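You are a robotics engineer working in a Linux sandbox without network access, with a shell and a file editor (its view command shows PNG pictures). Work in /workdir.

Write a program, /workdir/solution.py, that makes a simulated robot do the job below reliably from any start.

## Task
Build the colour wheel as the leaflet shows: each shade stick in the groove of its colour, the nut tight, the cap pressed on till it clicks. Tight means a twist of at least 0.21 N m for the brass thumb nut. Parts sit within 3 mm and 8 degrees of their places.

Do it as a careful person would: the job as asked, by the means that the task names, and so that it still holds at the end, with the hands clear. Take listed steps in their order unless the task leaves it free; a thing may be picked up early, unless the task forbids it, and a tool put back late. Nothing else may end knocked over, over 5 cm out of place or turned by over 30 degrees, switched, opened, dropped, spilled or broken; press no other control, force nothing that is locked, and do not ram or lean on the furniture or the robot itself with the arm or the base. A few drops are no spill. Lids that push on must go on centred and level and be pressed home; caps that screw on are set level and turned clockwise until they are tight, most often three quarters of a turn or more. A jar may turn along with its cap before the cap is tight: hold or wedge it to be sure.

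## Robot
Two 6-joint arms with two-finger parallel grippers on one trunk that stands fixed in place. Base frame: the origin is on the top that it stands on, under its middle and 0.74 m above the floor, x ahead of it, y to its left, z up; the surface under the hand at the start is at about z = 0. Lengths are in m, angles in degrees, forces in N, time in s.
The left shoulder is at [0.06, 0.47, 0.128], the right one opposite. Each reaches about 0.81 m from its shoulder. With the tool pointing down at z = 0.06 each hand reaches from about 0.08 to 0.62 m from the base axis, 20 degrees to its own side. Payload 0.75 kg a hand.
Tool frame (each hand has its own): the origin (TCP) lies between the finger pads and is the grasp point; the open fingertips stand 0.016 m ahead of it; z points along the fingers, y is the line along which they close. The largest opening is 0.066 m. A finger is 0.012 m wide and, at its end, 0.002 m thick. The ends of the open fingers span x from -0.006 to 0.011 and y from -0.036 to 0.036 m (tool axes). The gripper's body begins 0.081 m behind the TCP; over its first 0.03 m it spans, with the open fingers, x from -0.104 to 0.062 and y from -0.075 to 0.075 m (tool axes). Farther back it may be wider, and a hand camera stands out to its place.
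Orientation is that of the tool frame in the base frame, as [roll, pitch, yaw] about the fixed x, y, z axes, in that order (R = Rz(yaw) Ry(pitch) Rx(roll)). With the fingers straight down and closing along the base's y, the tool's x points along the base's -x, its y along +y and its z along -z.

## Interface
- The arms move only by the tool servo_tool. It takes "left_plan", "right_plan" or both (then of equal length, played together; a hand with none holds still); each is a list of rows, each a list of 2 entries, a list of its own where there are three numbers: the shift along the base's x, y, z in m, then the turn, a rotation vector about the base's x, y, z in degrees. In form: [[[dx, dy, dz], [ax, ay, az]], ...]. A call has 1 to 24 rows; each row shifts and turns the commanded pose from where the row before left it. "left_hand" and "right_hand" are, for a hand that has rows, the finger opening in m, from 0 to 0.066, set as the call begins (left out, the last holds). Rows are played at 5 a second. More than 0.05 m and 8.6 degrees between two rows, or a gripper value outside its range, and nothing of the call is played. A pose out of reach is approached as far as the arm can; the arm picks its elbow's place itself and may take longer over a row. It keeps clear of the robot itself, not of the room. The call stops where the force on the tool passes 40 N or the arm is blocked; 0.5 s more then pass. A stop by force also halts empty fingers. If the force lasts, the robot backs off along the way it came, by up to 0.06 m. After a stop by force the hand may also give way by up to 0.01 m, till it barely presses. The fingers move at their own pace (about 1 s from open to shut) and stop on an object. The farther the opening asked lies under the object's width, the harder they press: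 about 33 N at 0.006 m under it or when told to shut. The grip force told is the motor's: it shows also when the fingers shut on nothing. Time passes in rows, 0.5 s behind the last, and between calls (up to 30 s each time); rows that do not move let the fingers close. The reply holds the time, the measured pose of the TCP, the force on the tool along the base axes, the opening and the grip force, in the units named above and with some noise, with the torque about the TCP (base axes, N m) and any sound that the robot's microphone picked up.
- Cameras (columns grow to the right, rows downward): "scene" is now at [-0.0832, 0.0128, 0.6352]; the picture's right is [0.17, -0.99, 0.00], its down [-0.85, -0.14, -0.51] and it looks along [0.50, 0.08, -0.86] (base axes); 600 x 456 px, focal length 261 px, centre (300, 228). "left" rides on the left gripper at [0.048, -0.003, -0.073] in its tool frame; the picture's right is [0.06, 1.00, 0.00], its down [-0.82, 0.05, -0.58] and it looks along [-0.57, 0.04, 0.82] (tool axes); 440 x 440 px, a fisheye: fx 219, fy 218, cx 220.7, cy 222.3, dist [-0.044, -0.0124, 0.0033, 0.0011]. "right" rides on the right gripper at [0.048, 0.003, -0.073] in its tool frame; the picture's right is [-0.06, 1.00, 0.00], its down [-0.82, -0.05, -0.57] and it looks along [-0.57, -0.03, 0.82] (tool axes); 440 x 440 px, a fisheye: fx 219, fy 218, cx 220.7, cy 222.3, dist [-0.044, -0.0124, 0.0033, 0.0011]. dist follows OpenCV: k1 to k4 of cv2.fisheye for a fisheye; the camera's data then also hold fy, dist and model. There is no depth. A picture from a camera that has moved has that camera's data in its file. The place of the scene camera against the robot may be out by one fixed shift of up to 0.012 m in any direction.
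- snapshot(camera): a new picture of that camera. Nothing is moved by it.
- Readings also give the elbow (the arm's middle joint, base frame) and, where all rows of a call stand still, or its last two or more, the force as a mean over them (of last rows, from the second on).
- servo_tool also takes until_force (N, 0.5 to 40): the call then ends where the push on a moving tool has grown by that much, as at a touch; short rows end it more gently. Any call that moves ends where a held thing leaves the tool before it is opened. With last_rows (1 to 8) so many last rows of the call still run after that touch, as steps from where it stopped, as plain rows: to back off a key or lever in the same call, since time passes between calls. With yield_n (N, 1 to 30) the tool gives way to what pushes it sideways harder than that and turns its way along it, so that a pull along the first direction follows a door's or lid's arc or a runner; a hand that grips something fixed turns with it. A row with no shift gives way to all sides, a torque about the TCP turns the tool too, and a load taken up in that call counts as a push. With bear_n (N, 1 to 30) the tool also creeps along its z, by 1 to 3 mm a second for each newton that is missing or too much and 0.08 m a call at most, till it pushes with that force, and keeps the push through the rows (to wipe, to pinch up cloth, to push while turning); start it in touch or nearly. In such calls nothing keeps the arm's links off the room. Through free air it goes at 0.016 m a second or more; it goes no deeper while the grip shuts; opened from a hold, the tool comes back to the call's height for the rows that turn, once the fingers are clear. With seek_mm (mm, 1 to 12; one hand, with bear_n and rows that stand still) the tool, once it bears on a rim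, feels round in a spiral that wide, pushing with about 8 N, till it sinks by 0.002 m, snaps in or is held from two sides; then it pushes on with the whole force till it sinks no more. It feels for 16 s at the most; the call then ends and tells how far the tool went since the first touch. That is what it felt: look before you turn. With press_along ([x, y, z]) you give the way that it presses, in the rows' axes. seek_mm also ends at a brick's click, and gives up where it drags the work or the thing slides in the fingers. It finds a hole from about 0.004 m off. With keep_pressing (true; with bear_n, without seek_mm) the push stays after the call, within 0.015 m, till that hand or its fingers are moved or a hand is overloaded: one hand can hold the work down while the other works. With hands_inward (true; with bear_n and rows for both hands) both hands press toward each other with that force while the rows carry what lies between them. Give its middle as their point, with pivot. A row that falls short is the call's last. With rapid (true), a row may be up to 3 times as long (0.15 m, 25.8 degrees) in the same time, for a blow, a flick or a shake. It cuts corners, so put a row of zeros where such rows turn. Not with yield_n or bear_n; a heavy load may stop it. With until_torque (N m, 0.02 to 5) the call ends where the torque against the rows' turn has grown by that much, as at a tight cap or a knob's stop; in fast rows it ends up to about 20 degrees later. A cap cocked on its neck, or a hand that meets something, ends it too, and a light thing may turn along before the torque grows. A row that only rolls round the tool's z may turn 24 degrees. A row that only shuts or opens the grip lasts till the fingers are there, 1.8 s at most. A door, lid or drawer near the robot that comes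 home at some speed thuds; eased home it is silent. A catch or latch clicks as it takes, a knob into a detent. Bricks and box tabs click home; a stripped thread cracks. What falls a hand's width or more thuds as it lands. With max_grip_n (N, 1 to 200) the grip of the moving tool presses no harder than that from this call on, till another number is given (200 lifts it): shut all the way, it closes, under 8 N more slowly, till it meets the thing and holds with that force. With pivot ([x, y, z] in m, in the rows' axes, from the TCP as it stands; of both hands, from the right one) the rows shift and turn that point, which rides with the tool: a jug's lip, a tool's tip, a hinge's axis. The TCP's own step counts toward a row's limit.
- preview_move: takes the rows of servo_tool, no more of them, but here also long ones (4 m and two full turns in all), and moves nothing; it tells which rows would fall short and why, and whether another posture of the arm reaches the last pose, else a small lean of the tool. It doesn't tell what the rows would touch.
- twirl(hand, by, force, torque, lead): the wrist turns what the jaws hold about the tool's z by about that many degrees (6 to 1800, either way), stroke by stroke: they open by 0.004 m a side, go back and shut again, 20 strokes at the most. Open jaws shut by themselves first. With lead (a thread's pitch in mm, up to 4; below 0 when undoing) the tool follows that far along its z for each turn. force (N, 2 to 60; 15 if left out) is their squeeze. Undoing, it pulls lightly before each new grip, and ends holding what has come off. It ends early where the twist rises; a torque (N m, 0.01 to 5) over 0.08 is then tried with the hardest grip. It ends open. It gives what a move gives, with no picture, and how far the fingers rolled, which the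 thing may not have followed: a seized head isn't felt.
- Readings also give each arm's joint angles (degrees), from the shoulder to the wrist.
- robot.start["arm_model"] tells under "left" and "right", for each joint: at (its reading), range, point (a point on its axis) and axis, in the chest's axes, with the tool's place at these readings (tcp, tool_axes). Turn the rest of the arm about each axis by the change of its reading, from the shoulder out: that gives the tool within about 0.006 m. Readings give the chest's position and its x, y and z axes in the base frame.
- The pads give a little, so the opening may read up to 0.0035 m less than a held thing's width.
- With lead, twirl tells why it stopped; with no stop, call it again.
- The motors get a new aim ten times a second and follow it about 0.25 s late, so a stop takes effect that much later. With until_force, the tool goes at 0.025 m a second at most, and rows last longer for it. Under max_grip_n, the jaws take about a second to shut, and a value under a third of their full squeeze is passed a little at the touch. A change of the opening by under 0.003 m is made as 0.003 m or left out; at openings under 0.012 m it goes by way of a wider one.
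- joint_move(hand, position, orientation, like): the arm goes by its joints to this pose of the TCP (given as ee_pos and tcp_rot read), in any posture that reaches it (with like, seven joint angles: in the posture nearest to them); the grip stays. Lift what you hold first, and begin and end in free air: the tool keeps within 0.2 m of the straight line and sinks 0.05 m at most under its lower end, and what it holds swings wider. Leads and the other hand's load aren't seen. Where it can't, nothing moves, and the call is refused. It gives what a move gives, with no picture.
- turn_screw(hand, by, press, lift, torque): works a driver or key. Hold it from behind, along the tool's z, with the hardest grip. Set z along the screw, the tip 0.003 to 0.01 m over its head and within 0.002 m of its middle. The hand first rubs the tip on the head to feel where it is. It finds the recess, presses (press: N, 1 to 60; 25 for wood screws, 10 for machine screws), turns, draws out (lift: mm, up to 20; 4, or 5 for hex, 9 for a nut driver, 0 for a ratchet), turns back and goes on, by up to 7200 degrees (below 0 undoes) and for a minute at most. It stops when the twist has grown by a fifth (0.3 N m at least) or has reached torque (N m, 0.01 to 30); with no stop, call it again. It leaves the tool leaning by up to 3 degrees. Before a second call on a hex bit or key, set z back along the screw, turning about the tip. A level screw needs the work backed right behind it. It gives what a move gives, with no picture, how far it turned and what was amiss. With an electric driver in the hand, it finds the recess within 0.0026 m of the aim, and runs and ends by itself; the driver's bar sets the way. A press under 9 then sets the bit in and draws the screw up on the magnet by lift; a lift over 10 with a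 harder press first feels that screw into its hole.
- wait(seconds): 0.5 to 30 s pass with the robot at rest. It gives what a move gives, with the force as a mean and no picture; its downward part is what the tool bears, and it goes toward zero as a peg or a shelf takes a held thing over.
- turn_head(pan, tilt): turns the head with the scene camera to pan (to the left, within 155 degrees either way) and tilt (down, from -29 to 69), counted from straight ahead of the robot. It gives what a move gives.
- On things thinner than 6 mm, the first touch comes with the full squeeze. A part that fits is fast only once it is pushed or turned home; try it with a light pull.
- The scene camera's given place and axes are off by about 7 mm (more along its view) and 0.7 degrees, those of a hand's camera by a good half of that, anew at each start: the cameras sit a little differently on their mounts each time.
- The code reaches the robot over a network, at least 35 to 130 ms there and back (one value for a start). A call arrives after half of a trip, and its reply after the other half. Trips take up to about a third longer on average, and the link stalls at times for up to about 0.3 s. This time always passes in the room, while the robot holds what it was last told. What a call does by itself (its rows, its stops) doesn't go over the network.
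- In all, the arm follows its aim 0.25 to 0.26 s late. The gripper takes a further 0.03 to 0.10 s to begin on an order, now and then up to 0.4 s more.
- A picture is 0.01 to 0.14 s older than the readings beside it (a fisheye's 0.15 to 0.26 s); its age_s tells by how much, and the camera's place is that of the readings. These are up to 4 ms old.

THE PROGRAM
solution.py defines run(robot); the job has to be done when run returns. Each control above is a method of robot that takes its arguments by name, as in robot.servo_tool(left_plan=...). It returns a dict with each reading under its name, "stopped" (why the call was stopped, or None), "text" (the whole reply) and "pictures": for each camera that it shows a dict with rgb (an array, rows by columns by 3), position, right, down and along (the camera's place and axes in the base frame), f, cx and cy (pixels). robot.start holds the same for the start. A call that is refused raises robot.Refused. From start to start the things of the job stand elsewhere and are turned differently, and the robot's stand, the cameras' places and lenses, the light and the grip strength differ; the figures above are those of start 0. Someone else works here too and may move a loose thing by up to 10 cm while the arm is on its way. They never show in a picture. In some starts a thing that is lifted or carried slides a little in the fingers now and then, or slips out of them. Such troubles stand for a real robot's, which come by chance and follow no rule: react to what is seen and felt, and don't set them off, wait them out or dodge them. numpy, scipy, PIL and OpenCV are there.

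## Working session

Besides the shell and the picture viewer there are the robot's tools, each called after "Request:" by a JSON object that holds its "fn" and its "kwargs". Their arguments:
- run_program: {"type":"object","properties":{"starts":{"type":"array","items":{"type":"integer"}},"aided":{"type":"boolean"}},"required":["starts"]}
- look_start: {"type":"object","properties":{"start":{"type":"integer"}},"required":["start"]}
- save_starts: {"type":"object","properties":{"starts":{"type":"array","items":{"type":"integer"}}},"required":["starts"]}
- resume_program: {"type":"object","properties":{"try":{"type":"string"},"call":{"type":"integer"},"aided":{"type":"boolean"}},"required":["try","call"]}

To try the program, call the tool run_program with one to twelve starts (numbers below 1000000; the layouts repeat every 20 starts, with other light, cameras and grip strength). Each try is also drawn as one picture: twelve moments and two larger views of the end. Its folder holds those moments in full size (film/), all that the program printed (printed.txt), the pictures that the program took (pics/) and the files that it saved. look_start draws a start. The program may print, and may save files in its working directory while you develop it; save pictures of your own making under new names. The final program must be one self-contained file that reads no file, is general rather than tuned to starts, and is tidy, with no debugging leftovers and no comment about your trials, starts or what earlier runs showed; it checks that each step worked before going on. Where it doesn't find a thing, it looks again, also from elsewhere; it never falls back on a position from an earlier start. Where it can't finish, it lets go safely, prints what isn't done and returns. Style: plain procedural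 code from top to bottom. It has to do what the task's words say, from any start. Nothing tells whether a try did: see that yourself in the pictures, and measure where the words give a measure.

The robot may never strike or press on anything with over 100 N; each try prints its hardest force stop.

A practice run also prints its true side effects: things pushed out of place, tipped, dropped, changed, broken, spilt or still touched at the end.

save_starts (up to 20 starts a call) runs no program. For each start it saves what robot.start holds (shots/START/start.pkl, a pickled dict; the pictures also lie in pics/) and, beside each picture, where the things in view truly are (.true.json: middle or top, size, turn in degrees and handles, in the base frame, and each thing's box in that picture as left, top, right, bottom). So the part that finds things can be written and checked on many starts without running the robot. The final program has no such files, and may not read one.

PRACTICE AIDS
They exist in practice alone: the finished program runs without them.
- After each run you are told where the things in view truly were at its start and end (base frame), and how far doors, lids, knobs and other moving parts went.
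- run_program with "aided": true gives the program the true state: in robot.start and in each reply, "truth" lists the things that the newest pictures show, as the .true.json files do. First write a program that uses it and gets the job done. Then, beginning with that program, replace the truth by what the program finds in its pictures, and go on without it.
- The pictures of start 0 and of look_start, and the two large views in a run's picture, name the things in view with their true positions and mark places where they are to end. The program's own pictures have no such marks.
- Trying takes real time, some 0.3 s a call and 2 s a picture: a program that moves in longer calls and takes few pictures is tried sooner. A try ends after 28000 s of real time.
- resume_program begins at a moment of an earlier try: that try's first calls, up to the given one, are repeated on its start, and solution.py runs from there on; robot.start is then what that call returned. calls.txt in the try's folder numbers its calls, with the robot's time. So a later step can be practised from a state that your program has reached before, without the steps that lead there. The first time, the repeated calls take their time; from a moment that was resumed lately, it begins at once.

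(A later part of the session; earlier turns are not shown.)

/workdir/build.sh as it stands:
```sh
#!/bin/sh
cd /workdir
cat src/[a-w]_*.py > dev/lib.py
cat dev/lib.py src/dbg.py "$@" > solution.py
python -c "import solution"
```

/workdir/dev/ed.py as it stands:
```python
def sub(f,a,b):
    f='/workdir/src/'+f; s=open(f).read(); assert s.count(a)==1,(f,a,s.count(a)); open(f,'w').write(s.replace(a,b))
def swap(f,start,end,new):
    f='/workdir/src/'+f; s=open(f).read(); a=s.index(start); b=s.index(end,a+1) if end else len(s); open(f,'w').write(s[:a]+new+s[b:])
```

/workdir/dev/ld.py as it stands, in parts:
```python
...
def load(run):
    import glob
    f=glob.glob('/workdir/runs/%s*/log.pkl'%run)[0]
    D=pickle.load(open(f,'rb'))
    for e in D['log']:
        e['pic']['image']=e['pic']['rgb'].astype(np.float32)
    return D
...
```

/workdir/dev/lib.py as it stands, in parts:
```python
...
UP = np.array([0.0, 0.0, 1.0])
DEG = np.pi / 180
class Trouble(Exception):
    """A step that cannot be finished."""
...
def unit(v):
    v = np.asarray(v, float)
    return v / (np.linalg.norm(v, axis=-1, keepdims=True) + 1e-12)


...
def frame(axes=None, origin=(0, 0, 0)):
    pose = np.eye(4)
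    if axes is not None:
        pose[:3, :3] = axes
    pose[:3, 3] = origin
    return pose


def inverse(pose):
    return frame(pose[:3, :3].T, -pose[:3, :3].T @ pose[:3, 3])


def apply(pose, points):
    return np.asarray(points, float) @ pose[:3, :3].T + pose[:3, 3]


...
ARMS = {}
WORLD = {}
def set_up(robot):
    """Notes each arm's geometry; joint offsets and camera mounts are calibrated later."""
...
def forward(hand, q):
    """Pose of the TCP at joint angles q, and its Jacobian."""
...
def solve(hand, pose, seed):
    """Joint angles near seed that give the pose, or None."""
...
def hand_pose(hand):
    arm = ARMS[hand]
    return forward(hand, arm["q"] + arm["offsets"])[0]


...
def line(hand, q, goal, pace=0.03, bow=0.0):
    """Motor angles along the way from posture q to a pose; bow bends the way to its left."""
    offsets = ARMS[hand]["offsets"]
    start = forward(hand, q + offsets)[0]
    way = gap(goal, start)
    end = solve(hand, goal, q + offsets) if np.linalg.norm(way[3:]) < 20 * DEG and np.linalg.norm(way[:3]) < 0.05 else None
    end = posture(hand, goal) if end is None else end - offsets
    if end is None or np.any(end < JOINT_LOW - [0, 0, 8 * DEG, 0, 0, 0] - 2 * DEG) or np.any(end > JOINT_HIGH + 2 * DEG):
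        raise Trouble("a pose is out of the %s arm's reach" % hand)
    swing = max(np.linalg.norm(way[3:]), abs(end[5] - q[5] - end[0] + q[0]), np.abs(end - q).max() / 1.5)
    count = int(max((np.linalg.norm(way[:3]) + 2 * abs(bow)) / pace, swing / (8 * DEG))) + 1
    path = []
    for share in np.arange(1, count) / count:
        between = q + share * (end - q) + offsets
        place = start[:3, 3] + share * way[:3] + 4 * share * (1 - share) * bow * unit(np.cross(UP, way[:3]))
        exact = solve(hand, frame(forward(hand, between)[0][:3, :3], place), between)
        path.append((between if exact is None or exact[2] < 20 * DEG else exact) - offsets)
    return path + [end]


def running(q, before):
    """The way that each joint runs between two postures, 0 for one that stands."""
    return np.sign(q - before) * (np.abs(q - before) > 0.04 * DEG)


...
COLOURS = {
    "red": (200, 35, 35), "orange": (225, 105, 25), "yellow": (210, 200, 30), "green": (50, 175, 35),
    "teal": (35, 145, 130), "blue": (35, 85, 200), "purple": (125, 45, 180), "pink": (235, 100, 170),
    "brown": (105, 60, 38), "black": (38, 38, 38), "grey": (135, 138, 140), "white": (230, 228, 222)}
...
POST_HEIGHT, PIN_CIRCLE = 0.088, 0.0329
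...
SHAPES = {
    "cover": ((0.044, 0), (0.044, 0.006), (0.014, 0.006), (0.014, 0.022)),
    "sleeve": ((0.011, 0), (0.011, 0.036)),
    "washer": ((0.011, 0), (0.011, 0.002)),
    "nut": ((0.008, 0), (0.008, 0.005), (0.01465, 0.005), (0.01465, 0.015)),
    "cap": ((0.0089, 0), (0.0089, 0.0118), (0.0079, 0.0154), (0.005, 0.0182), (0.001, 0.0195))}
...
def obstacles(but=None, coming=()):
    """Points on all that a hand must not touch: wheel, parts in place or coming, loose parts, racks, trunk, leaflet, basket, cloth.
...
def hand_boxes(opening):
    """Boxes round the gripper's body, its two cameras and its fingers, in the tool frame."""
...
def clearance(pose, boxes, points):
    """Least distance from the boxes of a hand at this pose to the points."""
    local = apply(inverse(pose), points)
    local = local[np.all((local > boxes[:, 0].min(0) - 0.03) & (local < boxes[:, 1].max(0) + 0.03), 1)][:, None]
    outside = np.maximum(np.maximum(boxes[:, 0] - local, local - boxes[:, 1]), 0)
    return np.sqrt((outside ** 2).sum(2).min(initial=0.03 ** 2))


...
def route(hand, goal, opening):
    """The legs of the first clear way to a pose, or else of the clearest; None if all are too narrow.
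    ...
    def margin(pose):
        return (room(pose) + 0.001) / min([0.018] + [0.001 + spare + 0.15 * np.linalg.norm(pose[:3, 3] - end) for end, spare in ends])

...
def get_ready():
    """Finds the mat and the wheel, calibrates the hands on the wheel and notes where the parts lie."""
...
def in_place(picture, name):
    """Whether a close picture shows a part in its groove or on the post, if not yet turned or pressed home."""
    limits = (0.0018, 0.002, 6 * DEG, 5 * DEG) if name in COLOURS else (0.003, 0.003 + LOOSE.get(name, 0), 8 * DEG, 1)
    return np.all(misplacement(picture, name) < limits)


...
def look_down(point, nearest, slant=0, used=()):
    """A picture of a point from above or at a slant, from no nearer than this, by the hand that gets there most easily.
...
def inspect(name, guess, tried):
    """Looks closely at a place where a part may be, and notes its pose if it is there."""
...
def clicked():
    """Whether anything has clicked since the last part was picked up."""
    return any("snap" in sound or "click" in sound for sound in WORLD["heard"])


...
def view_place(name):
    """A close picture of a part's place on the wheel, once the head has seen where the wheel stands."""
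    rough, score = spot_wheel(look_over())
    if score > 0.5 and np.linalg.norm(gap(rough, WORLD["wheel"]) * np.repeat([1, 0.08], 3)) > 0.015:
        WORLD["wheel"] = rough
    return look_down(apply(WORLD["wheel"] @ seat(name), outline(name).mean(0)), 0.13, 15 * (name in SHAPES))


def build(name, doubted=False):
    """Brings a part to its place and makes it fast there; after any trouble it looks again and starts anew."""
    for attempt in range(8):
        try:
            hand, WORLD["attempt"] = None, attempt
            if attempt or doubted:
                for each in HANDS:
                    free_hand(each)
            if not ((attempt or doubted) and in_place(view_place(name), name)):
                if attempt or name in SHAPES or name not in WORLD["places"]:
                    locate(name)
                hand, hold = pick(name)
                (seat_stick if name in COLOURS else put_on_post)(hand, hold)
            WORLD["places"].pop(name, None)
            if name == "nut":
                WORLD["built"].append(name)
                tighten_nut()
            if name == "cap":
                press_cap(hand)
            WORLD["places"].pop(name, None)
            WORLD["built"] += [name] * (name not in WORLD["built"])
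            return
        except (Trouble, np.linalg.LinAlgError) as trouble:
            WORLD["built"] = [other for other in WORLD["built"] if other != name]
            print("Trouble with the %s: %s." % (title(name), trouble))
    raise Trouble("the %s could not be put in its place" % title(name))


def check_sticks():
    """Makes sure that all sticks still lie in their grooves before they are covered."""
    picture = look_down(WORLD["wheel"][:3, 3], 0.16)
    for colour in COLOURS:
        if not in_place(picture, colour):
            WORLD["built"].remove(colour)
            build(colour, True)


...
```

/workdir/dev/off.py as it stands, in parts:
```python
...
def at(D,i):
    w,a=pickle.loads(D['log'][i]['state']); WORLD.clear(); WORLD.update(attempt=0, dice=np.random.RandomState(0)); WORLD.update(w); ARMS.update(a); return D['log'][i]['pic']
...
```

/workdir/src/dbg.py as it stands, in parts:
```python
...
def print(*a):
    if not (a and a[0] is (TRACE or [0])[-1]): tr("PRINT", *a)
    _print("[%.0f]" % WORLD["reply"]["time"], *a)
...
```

View /tmp/strip.png

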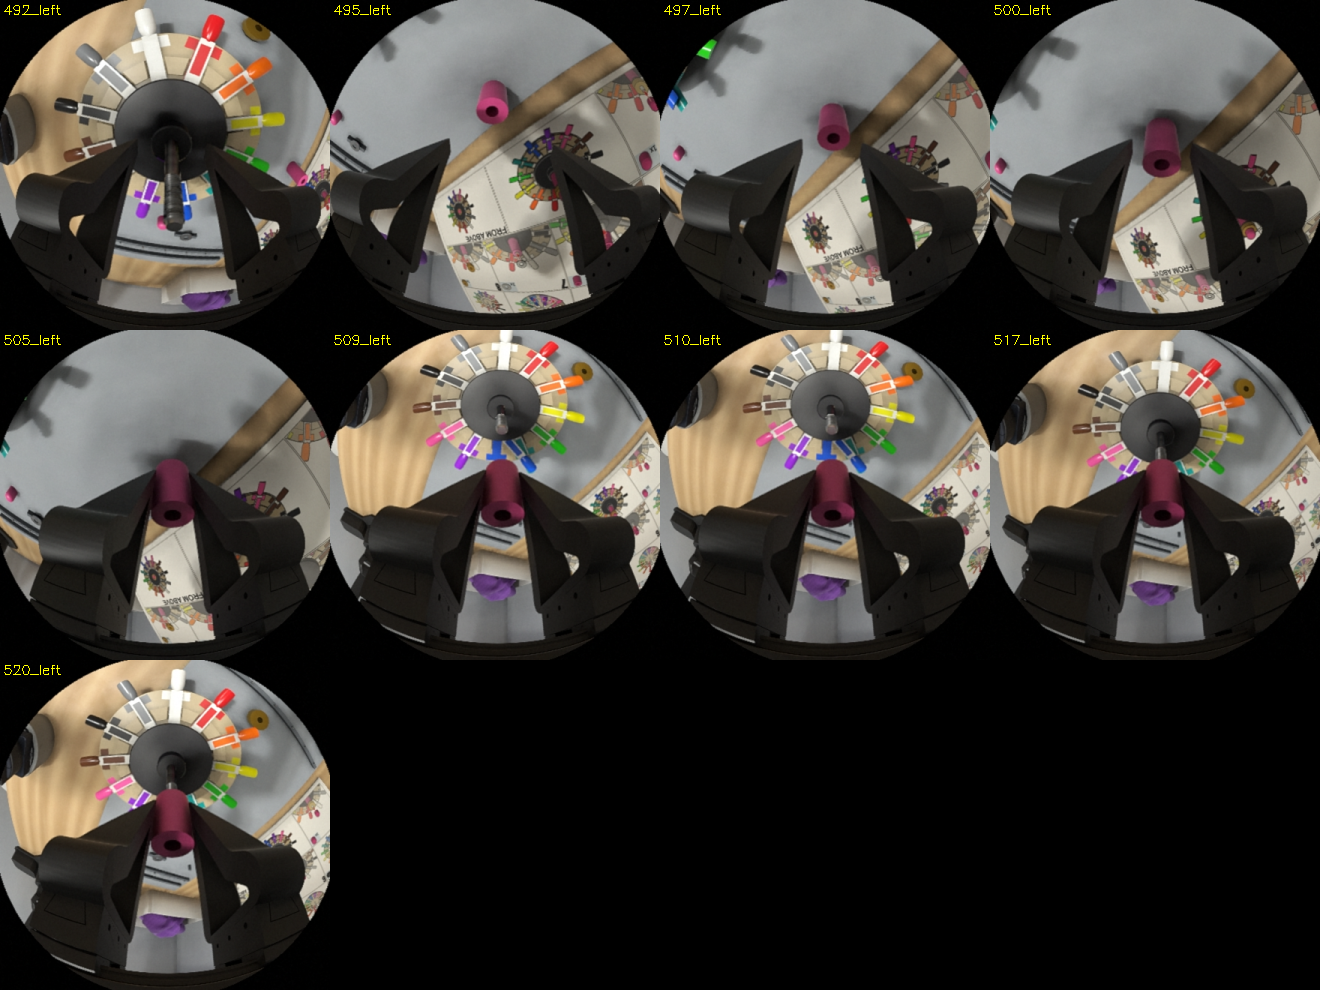

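```bash
cd /workdir/dev && cat > t_rep.py <<'EOF'
from off import *
def ps(T): return (T[:3,3]*1e3).round(0), Rotation.from_matrix(T[:3,:3]).as_euler('xyz',True).round(0)
D = pickle.load(open('../runs/064_start364/log.pkl', 'rb'))
for i in (122, 123):
    goal = (lambda p: p["pose"] @ inverse(ARMS["left"]["mount"]))(at(D, i + 1))
    at(D, i); WORLD["built"] = list(COLOURS) + ["cover"]; WORLD["places"].pop("cover", None)
    hand = "left"; arm = ARMS[hand]; pts = obstacles(); print("from", ps(hand_pose(hand)), "right at", ps(hand_pose("right")))
    legs = route(hand, goal, 0.066); print([len(l) for l in legs])
    for q in sum(legs, [arm["q"]]):
        T = forward(hand, q + arm["offsets"])[0]; print("  ", *ps(T), (q / DEG).round(0), round(1e3 * clearance(T, hand_boxes(0.066), pts)))
EOF
python3 t_rep.py; sed -n 444,456p ../runs/064_start364/calls.txt | tr '\n' ';'; cd ..; python3 - <<'EOF'
import cv2, numpy as np
a = [cv2.imread("/workdir/runs/064_start364/film/" + f) for f in sorted(__import__("os").listdir("/workdir/runs/064_start364/film"))]
print(a[0].shape)
h, w = a[0].shape[:2]
crop = lambda im: cv2.resize(im[int(h*.38):int(h*.8), int(w*.28):int(w*.62)], None, fx=2.2, fy=2.2, interpolation=cv2.INTER_CUBIC)
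cv2.imwrite("/tmp/o.png", np.hstack([crop(a[k]) for k in (6, 8, 11)]))
EOF
```

```text
from (array([240.,  39.,  94.]), array([-180.,   -2.,  101.])) right at (array([ 238., -342.,  230.]), array([-180.,    0.,  180.]))
[2, 11, 3]
   [240.  39.  94.] [-180.   -2.  101.] [67. 25. 81.  0. 77. -7.] 20
   [240.  39. 117.] [-180.   -2.  101.] [67. 24. 78.  0. 81. -7.] 29
   [240.  39. 140.] [-180.   -2.  101.] [67. 23. 75.  0. 85. -7.] 29
   [258.  22. 140.] [-180.   -0.  104.] [66. 27. 69.  0. 86. -6.] 18
   [276.   8. 140.] [180.   1. 107.] [64. 30. 63.  0. 87. -5.] 23
   [294.  -3. 140.] [180.   3. 109.] [63. 34. 58.  0. 88. -3.] 30
   [313. -10. 140.] [180.   4. 112.] [62. 36. 53.  0. 88. -2.] 30
   [332. -15. 140.] [180.   6. 115.] [60. 39. 49. -0. 88. -1.] 30
   [351. -16. 140.] [179.   7. 117.] [59. 40. 46. -0. 88.  0.] 30
   [370. -13. 140.] [180.   9. 120.] [57. 41. 44. -0. 87.  1.] 30
   [389.  -7. 140.] [180.  10. 123.] [55. 41. 44. -0. 86.  2.] 30
   [408.   2. 140.] [180.  12. 125.] [53. 41. 45. -0. 84.  3.] 30
   [428.  14. 140.] [180.  13. 128.] [51. 40. 47.  0. 81.  3.] 30
   [447.  29. 140.] [-180.   15.  131.] [48. 39. 50.  0. 78.  3.] 30
   [447.  29. 121.] [-180.   15.  131.] [48. 39. 54.  0. 75.  3.] 30
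   [447.  29. 102.] [-180.   15.  131.] [48. 39. 57.  0. 71.  3.] 30
   [447.  29.  83.] [-180.   15.  131.] [48. 39. 59.  0. 68.  3.] 27
from (array([447.,  29.,  83.]), array([-180.,   15.,  131.])) right at (array([ 238., -343.,  230.]), array([-180.,    0.,  180.]))
[0, 2, 0]
   [447.  29.  83.] [-180.   15.  131.] [48. 39. 59.  0. 68.  3.] 27
   [440.  31.  77.] [180.  12. 125.] [48. 40. 59.  1. 70. -2.] 25
   [433.  32.  71.] [-180.   10.  120.] [48. 41. 58.  2. 73. -8.] 22
444 582.6 s wait;445 583.8 s servo_tool;446 585.6 s servo_tool;447 585.6 s snapshot;448 590.6 s servo_tool;449 590.7 s snapshot;450 593.5 s servo_tool;451 593.6 s snapshot;452 594.5 s joint_move;453 595.6 s wait;454 595.6 s snapshot;455 596.5 s joint_move;456 597.6 s wait;(400, 640, 3)
```

View /tmp/o.png

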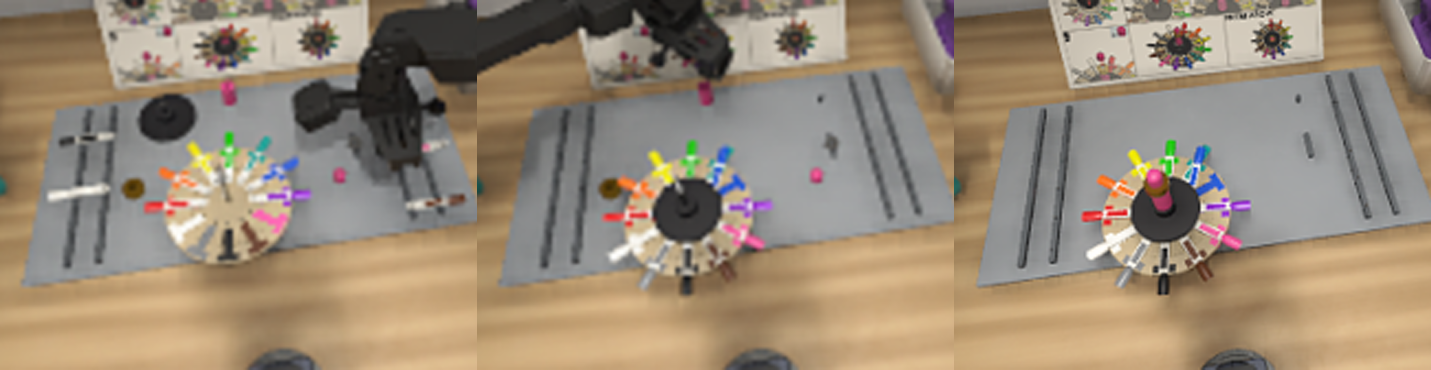

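```bash
cd /workdir/dev && cat > t_rep.py <<'EOF'
from off import *
import dev.lib as L
def ps(T): return (T[:3,3]*1e3).round(0), Rotation.from_matrix(T[:3,:3]).as_euler('xyz',True).round(0)
w, a = pickle.loads(pickle.load(open('../runs/064_start364/mark_cover.pkl', 'rb'))); WORLD.update(w); ARMS.update(a)
def travel(hand, goal, opening):
    arm = ARMS[hand]; pts = obstacles(); legs = route(hand, goal, 0.066); print([len(l) for l in legs], ps(goal))
    top = apply(WORLD["wheel"], UP * POST_HEIGHT); print("post top", top)
    for q in sum(legs, [arm["q"]]):
        T = forward(hand, q + arm["offsets"])[0]; print("  ", *ps(T), (q / DEG).round(0), round(1e3 * clearance(T, hand_boxes(0.066), pts)), (1e3 * apply(inverse(T), top)).round(0))
    raise SystemExit
L.travel = travel
inspect("sleeve", WORLD["places"]["sleeve"], [])
EOF
python3 t_rep.py; grep -n "POST_HEIGHT =" ../src/*.py
```

```text
[0, 15, 0] (array([448.,  28.,  84.]), array([180.,  15., 131.]))
post top [0.24 0.04 0.14]
   [240.  39.  94.] [-180.   -2.  101.] [67. 25. 81.  0. 77. -7.] 20 [  2.  -1. -42.]
   [252.  11.  93.] [-180.   -0.  103.] [67. 30. 72.  0. 80. -6.] 22 [ 32.  -6. -42.]
   [265. -13.  93.] [-180.    1.  105.] [67. 36. 63.  0. 82. -4.] 23 [ 58. -11. -44.]
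   [278. -33.  92.] [180.   2. 107.] [66. 41. 54.  0. 85. -2.] 25 [ 81. -15. -47.]
   [291. -49.  91.] [180.   3. 109.] [66. 46. 45. -0. 88. -1.] 27 [100. -19. -50.]
   [304. -62.  91.] [180.   4. 111.] [65. 51. 35. -0. 91.  0.] 28 [116. -23. -54.]
   [317. -70.  90.] [180.   5. 113.] [64. 57. 23. -0. 96.  2.] 30 [128. -28. -58.]
   [334.  21.  89.] [179.   6. 115.] [58. 32. 71.  0. 73. -3.] 18 [ 53. -77. -54.]
   [348.  20.  88.] [179.   7. 117.] [57. 33. 69.  0. 72. -2.] 20 [ 61. -87. -57.]
   [362.  20.  87.] [179.   8. 119.] [56. 34. 68.  0. 72. -1.] 22 [ 70. -97. -60.]
   [376.  20.  87.] [179.   9. 121.] [54. 35. 66.  0. 71. -0.] 27 [  79. -106.  -64.]
   [388. -55.  86.] [180.  11. 123.] [58. 57. 25. -1. 89.  5.] 30 [149. -73. -79.]
   [403. -40.  86.] [180.  12. 125.] [56. 52. 35. -1. 83.  5.] 30 [146. -88. -82.]
   [418. -21.  85.] [180.  13. 127.] [54. 48. 44. -1. 78.  5.] 29 [ 141. -106.  -85.]
   [433.   2.  84.] [180.  14. 129.] [51. 43. 52. -0. 73.  4.] 24 [ 135. -126.  -87.]
   [448.  28.  84.] [180.  15. 131.] [48. 40. 59.  0. 68.  3.] 27 [ 127. -150.  -88.]
```

```bash
cd /workdir && cat src/e_stick.py | sed -n 1,200p
```

```text
# ---------------------------------------------------------------- seeing sticks

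# A stick's frame lies in the middle of its hole on the labelled face, x towards the nail.
STICK_THICK, STICK_HALF, LABEL_HALF, HOLE = 0.0015, 0.00568, 0.0039, 0.00257
STICK_BACK, LABEL_START, LABEL_END, BODY_END, NAIL_END = -0.007, 0.0173, 0.0434, 0.049, 0.073


def stick_edges(labelled):
    """Points on the outlines of a stick's white body and their normals, which lead off the white."""
    edge = []
    for side in (1, -1):
        edge += [(x, side * STICK_HALF, 0, side) for x in np.arange(0, 0.047, 0.003)]
        for x, y, _ in map(level, side * np.arange(10, 180, 22.5) * DEG):
            edge += [(HOLE * x, HOLE * y, -x, -y)]
            edge += [(STICK_BACK + STICK_HALF * (1 + x), STICK_HALF * y, x, y)] if x < 0 else []
        if labelled:
            edge += [(x, side * LABEL_HALF, 0, -side) for x in np.arange(0.0195, 0.042, 0.003)]
            edge += [(x, side * y, way, 0) for x, way in ((LABEL_START, 1), (LABEL_END, -1)) for y in (0.0005, 0.0015, 0.0025)]
    edge = np.array(edge)
    return np.c_[edge[:, :2], np.zeros(len(edge))], np.c_[edge[:, 2:], np.zeros(len(edge))]


def fading_edges(picture, uv, normal, reach):
    """Looks along each normal for the step from white to anything else."""
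    offsets = np.arange(-reach - 1, reach + 1.01, 0.5)
    run = np.log(sample(picture["image"], uv[:, None] + offsets[None, :, None] * normal[:, None]).min(2) + 15)
    drop = run[:, :-4] - run[:, 4:]
    best = np.argmax(np.minimum(drop, 0.25 + 0.2 * drop) * np.exp(-0.25 * (offsets[2:-2] / reach) ** 2), 1)
    return sharpen_edges(picture, uv, normal, offsets[2:-2][best], 1.6), drop[np.arange(len(uv)), best] > 0.07


def fit_stick(picture, colour, pose, spread, prior=None):
    """Fits a stick's outlines; returns its pose and the share of the outlines that was found."""
    camera = picture["pose"]
    pose, prior = inverse(camera) @ pose, inverse(camera) @ (pose if prior is None else prior)
    points, outward = stick_edges(colour != "white")
    for search, scale in ((3, 2), (2, 1.2), (1.5, 0.6), (1.5, 0.4)):
        uv, normal = edge_normals(picture, pose, points, np.cross(UP, outward), outward)
        uv, good = fading_edges(picture, uv, normal, search)
        good &= in_view(picture, uv)
        pose, miss, _ = fit_edges(picture, pose, points[good], uv[good], normal[good], scale, prior, spread)
    return camera @ pose, (np.abs(miss) < 0.7).sum() / len(points)


def stick_paint(colour, x, y):
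    """The colours at points in the plane of a stick; a middling grey stands for what lies under it."""
    body = (np.abs(y) < STICK_HALF) & (x > STICK_BACK) & (x < BODY_END) & (np.hypot(x, y) > HOLE)
    label = (np.abs(y) < LABEL_HALF) & (x > LABEL_START) & (x < LABEL_END)
    nail = (np.abs(y) < 0.0062) & (x >= BODY_END) & (x < NAIL_END)
    paint, white = np.array(COLOURS[colour]), np.array(COLOURS["white"])
    return np.select([nail[..., None], label[..., None], body[..., None]], [paint, 0.8 * paint + 0.2 * white, white], (140, 137, 130))


def shows_white_end(picture, pose):
    """Whether a stick's round end is as white as its body; that tells the white stick from the mark of its empty groove."""
    end, body = (np.median(tint(sample(picture["image"], pixels(picture, apply(pose, ring(0.004, 0, 12) + [x, 0, 0]))))[:, 1]) for x in (-0.001, 0.02))
    return end > body - 0.04


def shows_colour(picture, pose, colour):
    """Whether a stick has this colour rather than another: by the hue of its nail and the brightness of its label."""
    body, label, nail = (np.median(sample(picture["image"], pixels(picture, apply(pose, [[x, y, 0] for x in np.arange(start, end, 0.002)
                                                                                     for y in (-0.002, 0, 0.002)]))), 0) + 1
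                         for start, end in ((0.006, 0.015), (0.02, 0.033), (0.052, 0.068)))
    seen = tint(nail / body * COLOURS["white"] * label.sum() / nail.sum())
    misfits = {other: np.linalg.norm((seen - tint(rgb)) * [1, 1, 2]) for other, rgb in COLOURS.items()}
    return misfits[colour] < min(misfits.values()) + 0.02


def see_stick(picture, colour, pose, reach):
    """Finds a stick within reach pixels of where it is expected; returns its pose, or None."""
    middle = frame(None, [0.025, 0, 0])
    x, y = (grid.ravel() for grid in np.meshgrid(np.arange(-0.0105, 0.068, 0.0033), [-0.008, -0.0048, -0.002, 0, 0.002, 0.0048, 0.008]))
    x, y = x[(x < BODY_END) | (np.abs(y) < 0.003)], y[(x < BODY_END) | (np.abs(y) < 0.003)]
    spread = np.array([0.003, 0.003, 0.004, 0.04, 0.06, 0.05])
    fits = [fit_stick(picture, colour, pose, spread)]
    if fits[0][1] < 0.85:
        for loose in (0.7, 1.6):
            guess = rough_fit(picture, tone, inverse(picture["pose"]) @ pose @ middle, np.c_[x - 0.025, y, 0 * x],
                              stick_paint(colour, x, y), reach, spread * loose)
            guess = picture["pose"] @ guess @ inverse(middle)
            fits.append(fit_stick(picture, colour, guess, spread, frame(pose[:3, :3], guess[:3, 3])))
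    pose, share = max(fits, key=lambda fit: fit[1])
    return pose if share > 0.6 else None
```

```bash
cd /workdir/dev && python3 - <<'EOF'
from ed import *
swap("b_arm.py", "    path = []\n    for share in np.arange(1, count) / count:", "def running(", '''    shares, path = np.arange(1, count) / count, []
    for share in shares:
        between = q + share * (end - q) + offsets
        place = start[:3, 3] + share * way[:3] + 4 * share * (1 - share) * bow * unit(np.cross(UP, way[:3]))
        exact = solve(hand, frame(forward(hand, between)[0][:3, :3], place), between)
        if exact is None or exact[2] - offsets[2] < min(35 * DEG, q[2], end[2]) - 3 * DEG:
            return list(q + np.outer(shares, end - q)) + [end]
        path.append(exact - offsets)
    return path + [end]


''')
sub("b_arm.py", '''    """Motor angles along the way from posture q to a pose; bow bends the way to its left."""''',
    '''    """Motor angles along the way from posture q to a pose; bow bends the way to its left.
    Where that way would stretch the arm, the joints turn evenly instead."""''')
sub("g_way.py", "/ min([0.018] + [", '/ min([0.018 if arm["load"] else 0.025] + [')
sub("e_stick.py", '''    edge = np.array(edge)
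''', '''    edge = np.array([point for point in edge if "cover" not in WORLD["built"] or point[0] > 0.014])
''')
sub("e_stick.py", '"""Points on the outlines of a stick\'s white body and their normals, which lead off the white."""',
    '"""Points on the outlines of a stick\'s white body, as far as no cover hides it, and their normals, which lead off the white."""')
sub("e_stick.py", "    return end > body - 0.04\n", '    return end > body - 0.04 or "cover" in WORLD["built"]\n')
swap("n_main.py", "def check_sticks():", "    except (Trouble, np.linalg.LinAlgError) as trouble:\n        print(\"Stopped", '''def stray_sticks():
    """The sticks that neither a view of the whole wheel nor a closer one shows in their grooves; they no longer count as built."""
    picture = look_down(WORLD["wheel"][:3, 3], 0.16)
    strays = [colour for colour in COLOURS if not (in_place(picture, colour) or in_place(view_place(colour), colour))]
    WORLD["built"] = [name for name in WORLD["built"] if name not in strays]
    return strays


def run(robot):
    set_up(robot)
    try:
        get_ready()
        for colour in COLOURS:
            build(colour)
        for colour in stray_sticks():
            build(colour, True)
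        for name in SHAPES:
            build(name)
        if stray_sticks():
            raise Trouble("not all sticks are seen in their grooves under the cover")
        print("The wheel is built: the sticks lie in their grooves, the nut is tight and the cap has clicked.")
''')
EOF
cd /workdir && cat src/[a-w]_*.py > dev/lib.py && cat > dev/t_cov.py <<'EOF'
from off import *
for run, idx in (("064_start364", (127, 137, 138, 147)), ("064_start407", None)):
    D = pickle.load(open('../runs/%s/log.pkl' % run, 'rb'))
    for i in range(120, len(D["log"])):
        p = dict(at(D, i))
        if "hand" not in p or "cover" not in WORLD["built"] or i % 3: continue
        p["image"] = p["rgb"].astype(np.float32); p.pop("slopes", None)
        d = p["pose"][:3, 3] - WORLD["wheel"][:3, 3]
        if np.hypot(*d[:2]) > 0.09: continue
        try: print(run, i, d.round(2), " ".join(c if in_place(p, c) else "-" * len(c) for c in COLOURS))
        except Trouble as e: print(e)
EOF
cd dev && python3 t_cov.py; python3 t_rep.py
```

```text
064_start364 129 [-0.03  0.05  0.18] red orange yellow ----- ---- ---- purple pink brown black grey white
064_start364 138 [-0.03 -0.04  0.17] --- ------ ------ green ---- ---- purple pink brown black grey white
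the wheel is not where it was
064_start364 147 [-0.03  0.04  0.18] red orange yellow green ---- ---- ------ pink brown black grey white
064_start364 150 [-0.   -0.05  0.19] --- ------ yellow green ---- ---- purple pink brown black grey -----
064_start364 153 [ 0.   -0.05  0.16] --- orange ------ green ---- ---- purple pink brown black ---- -----
064_start364 156 [-0.   -0.05  0.16] --- orange ------ green ---- ---- purple pink brown black grey -----
064_start364 165 [-0.03 -0.04  0.17] --- ------ ------ green ---- ---- purple pink brown black grey white
064_start407 126 [-0.03 -0.04  0.21] red orange yellow ----- ---- ---- purple pink brown black grey white
064_start407 129 [-0.03 -0.04  0.15] red orange ------ green ---- ---- purple pink brown black grey white
064_start407 135 [-0.02 -0.05  0.19] red orange ------ ----- ---- ---- purple pink brown black grey white
064_start407 138 [-0.02 -0.05  0.17] red orange ------ ----- ---- blue purple pink brown black grey white
064_start407 144 [-0.    0.04  0.19] red orange yellow green teal blue purple ---- ----- ----- ---- white
064_start407 147 [-0.    0.05  0.18] red orange yellow green teal blue purple ---- ----- ----- ---- white
064_start407 150 [-0.01 -0.04  0.16] red ------ ------ ----- teal ---- purple pink brown black grey white
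064_start407 153 [-0.01 -0.05  0.16] red ------ ------ ----- ---- ---- purple pink brown black grey white
064_start407 156 [-0.01 -0.04  0.16] red ------ ------ ----- teal ---- purple pink brown black grey white
064_start407 165 [-0.02 -0.04  0.19] --- ------ ------ ----- ---- ---- purple pink brown black grey white
[3, 11, 5] (array([448.,  28.,  84.]), array([180.,  15., 131.]))
post top [0.24 0.04 0.14]
   [240.  39.  94.] [-180.   -2.  101.] [67. 25. 81.  0. 77. -7.] 20 [  2.  -1. -42.]
   [240.  39. 121.] [-180.   -2.  101.] [67. 24. 78.  0. 82. -7.] 29 [  2.  -0. -15.]
   [240.  39. 148.] [-180.   -2.  101.] [67. 23. 74.  0. 87. -7.] 29 [ 1. -0. 12.]
   [240.  39. 175.] [-180.   -2.  101.] [67. 22. 69.  0. 91. -7.] 30 [ 0.  0. 39.]
   [258.  22. 175.] [-180.   -0.  104.] [66. 27. 63.  0. 92. -6.] 30 [ 23. -13.  39.]
   [276.   8. 175.] [180.   1. 107.] [64. 30. 56.  0. 94. -4.] 30 [ 43. -26.  38.]
   [294.  -3. 175.] [180.   3. 109.] [63. 34. 50.  0. 95. -3.] 30 [ 62. -38.  36.]
   [313. -11. 175.] [180.   4. 112.] [62. 37. 44. -0. 95. -2.] 30 [ 78. -49.  33.]
   [332. -15. 175.] [179.   6. 115.] [60. 40. 39. -0. 96. -1.] 30 [ 93. -61.  29.]
   [351. -16. 175.] [179.   7. 117.] [59. 42. 35. -0. 96.  0.] 30 [106. -73.  25.]
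   [370. -14. 175.] [179.   9. 120.] [57. 44. 33. -0. 96.  1.] 30 [117. -86.  20.]
   [389.  -8. 175.] [180.  10. 123.] [55. 44. 33. -0. 94.  2.] 30 [ 127. -100.   15.]
   [409.   1. 175.] [180.  12. 125.] [53. 43. 34. -0. 92.  3.] 30 [ 136. -115.   10.]
   [428.  13. 175.] [180.  13. 128.] [51. 42. 37. -0. 89.  3.] 30 [ 144. -132.    5.]
   [448.  28. 175.] [180.  15. 131.] [48. 40. 40.  0. 86.  3.] 30 [ 151. -150.   -0.]
   [448.  28. 157.] [-180.   15.  131.] [48. 39. 46.  0. 82.  3.] 30 [ 146. -150.  -18.]
   [448.  28. 138.] [-180.   15.  131.] [48. 39. 50.  0. 78.  3.] 30 [ 142. -150.  -35.]
   [448.  28. 120.] [-180.   15.  131.] [48. 39. 53.  0. 74.  3.] 30 [ 137. -150.  -53.]
   [448.  28. 102.] [-180.   15.  131.] [48. 39. 56.  0. 71.  3.] 30 [ 132. -150.  -71.]
   [448.  28.  84.] [180.  15. 131.] [48. 40. 59.  0. 68.  3.] 27 [ 127. -150.  -88.]
```

```bash
cd /workdir && df -h . | tail -1 && du -sh runs && rm -f runs/0[0-3]*/log.pkl && du -sh runs && cp -r src backup/src_065 && ./build.sh
```

```text
/dev/vda        252G  3.7G   78G   5% /
2.2G	runs
1.8G	runs
```

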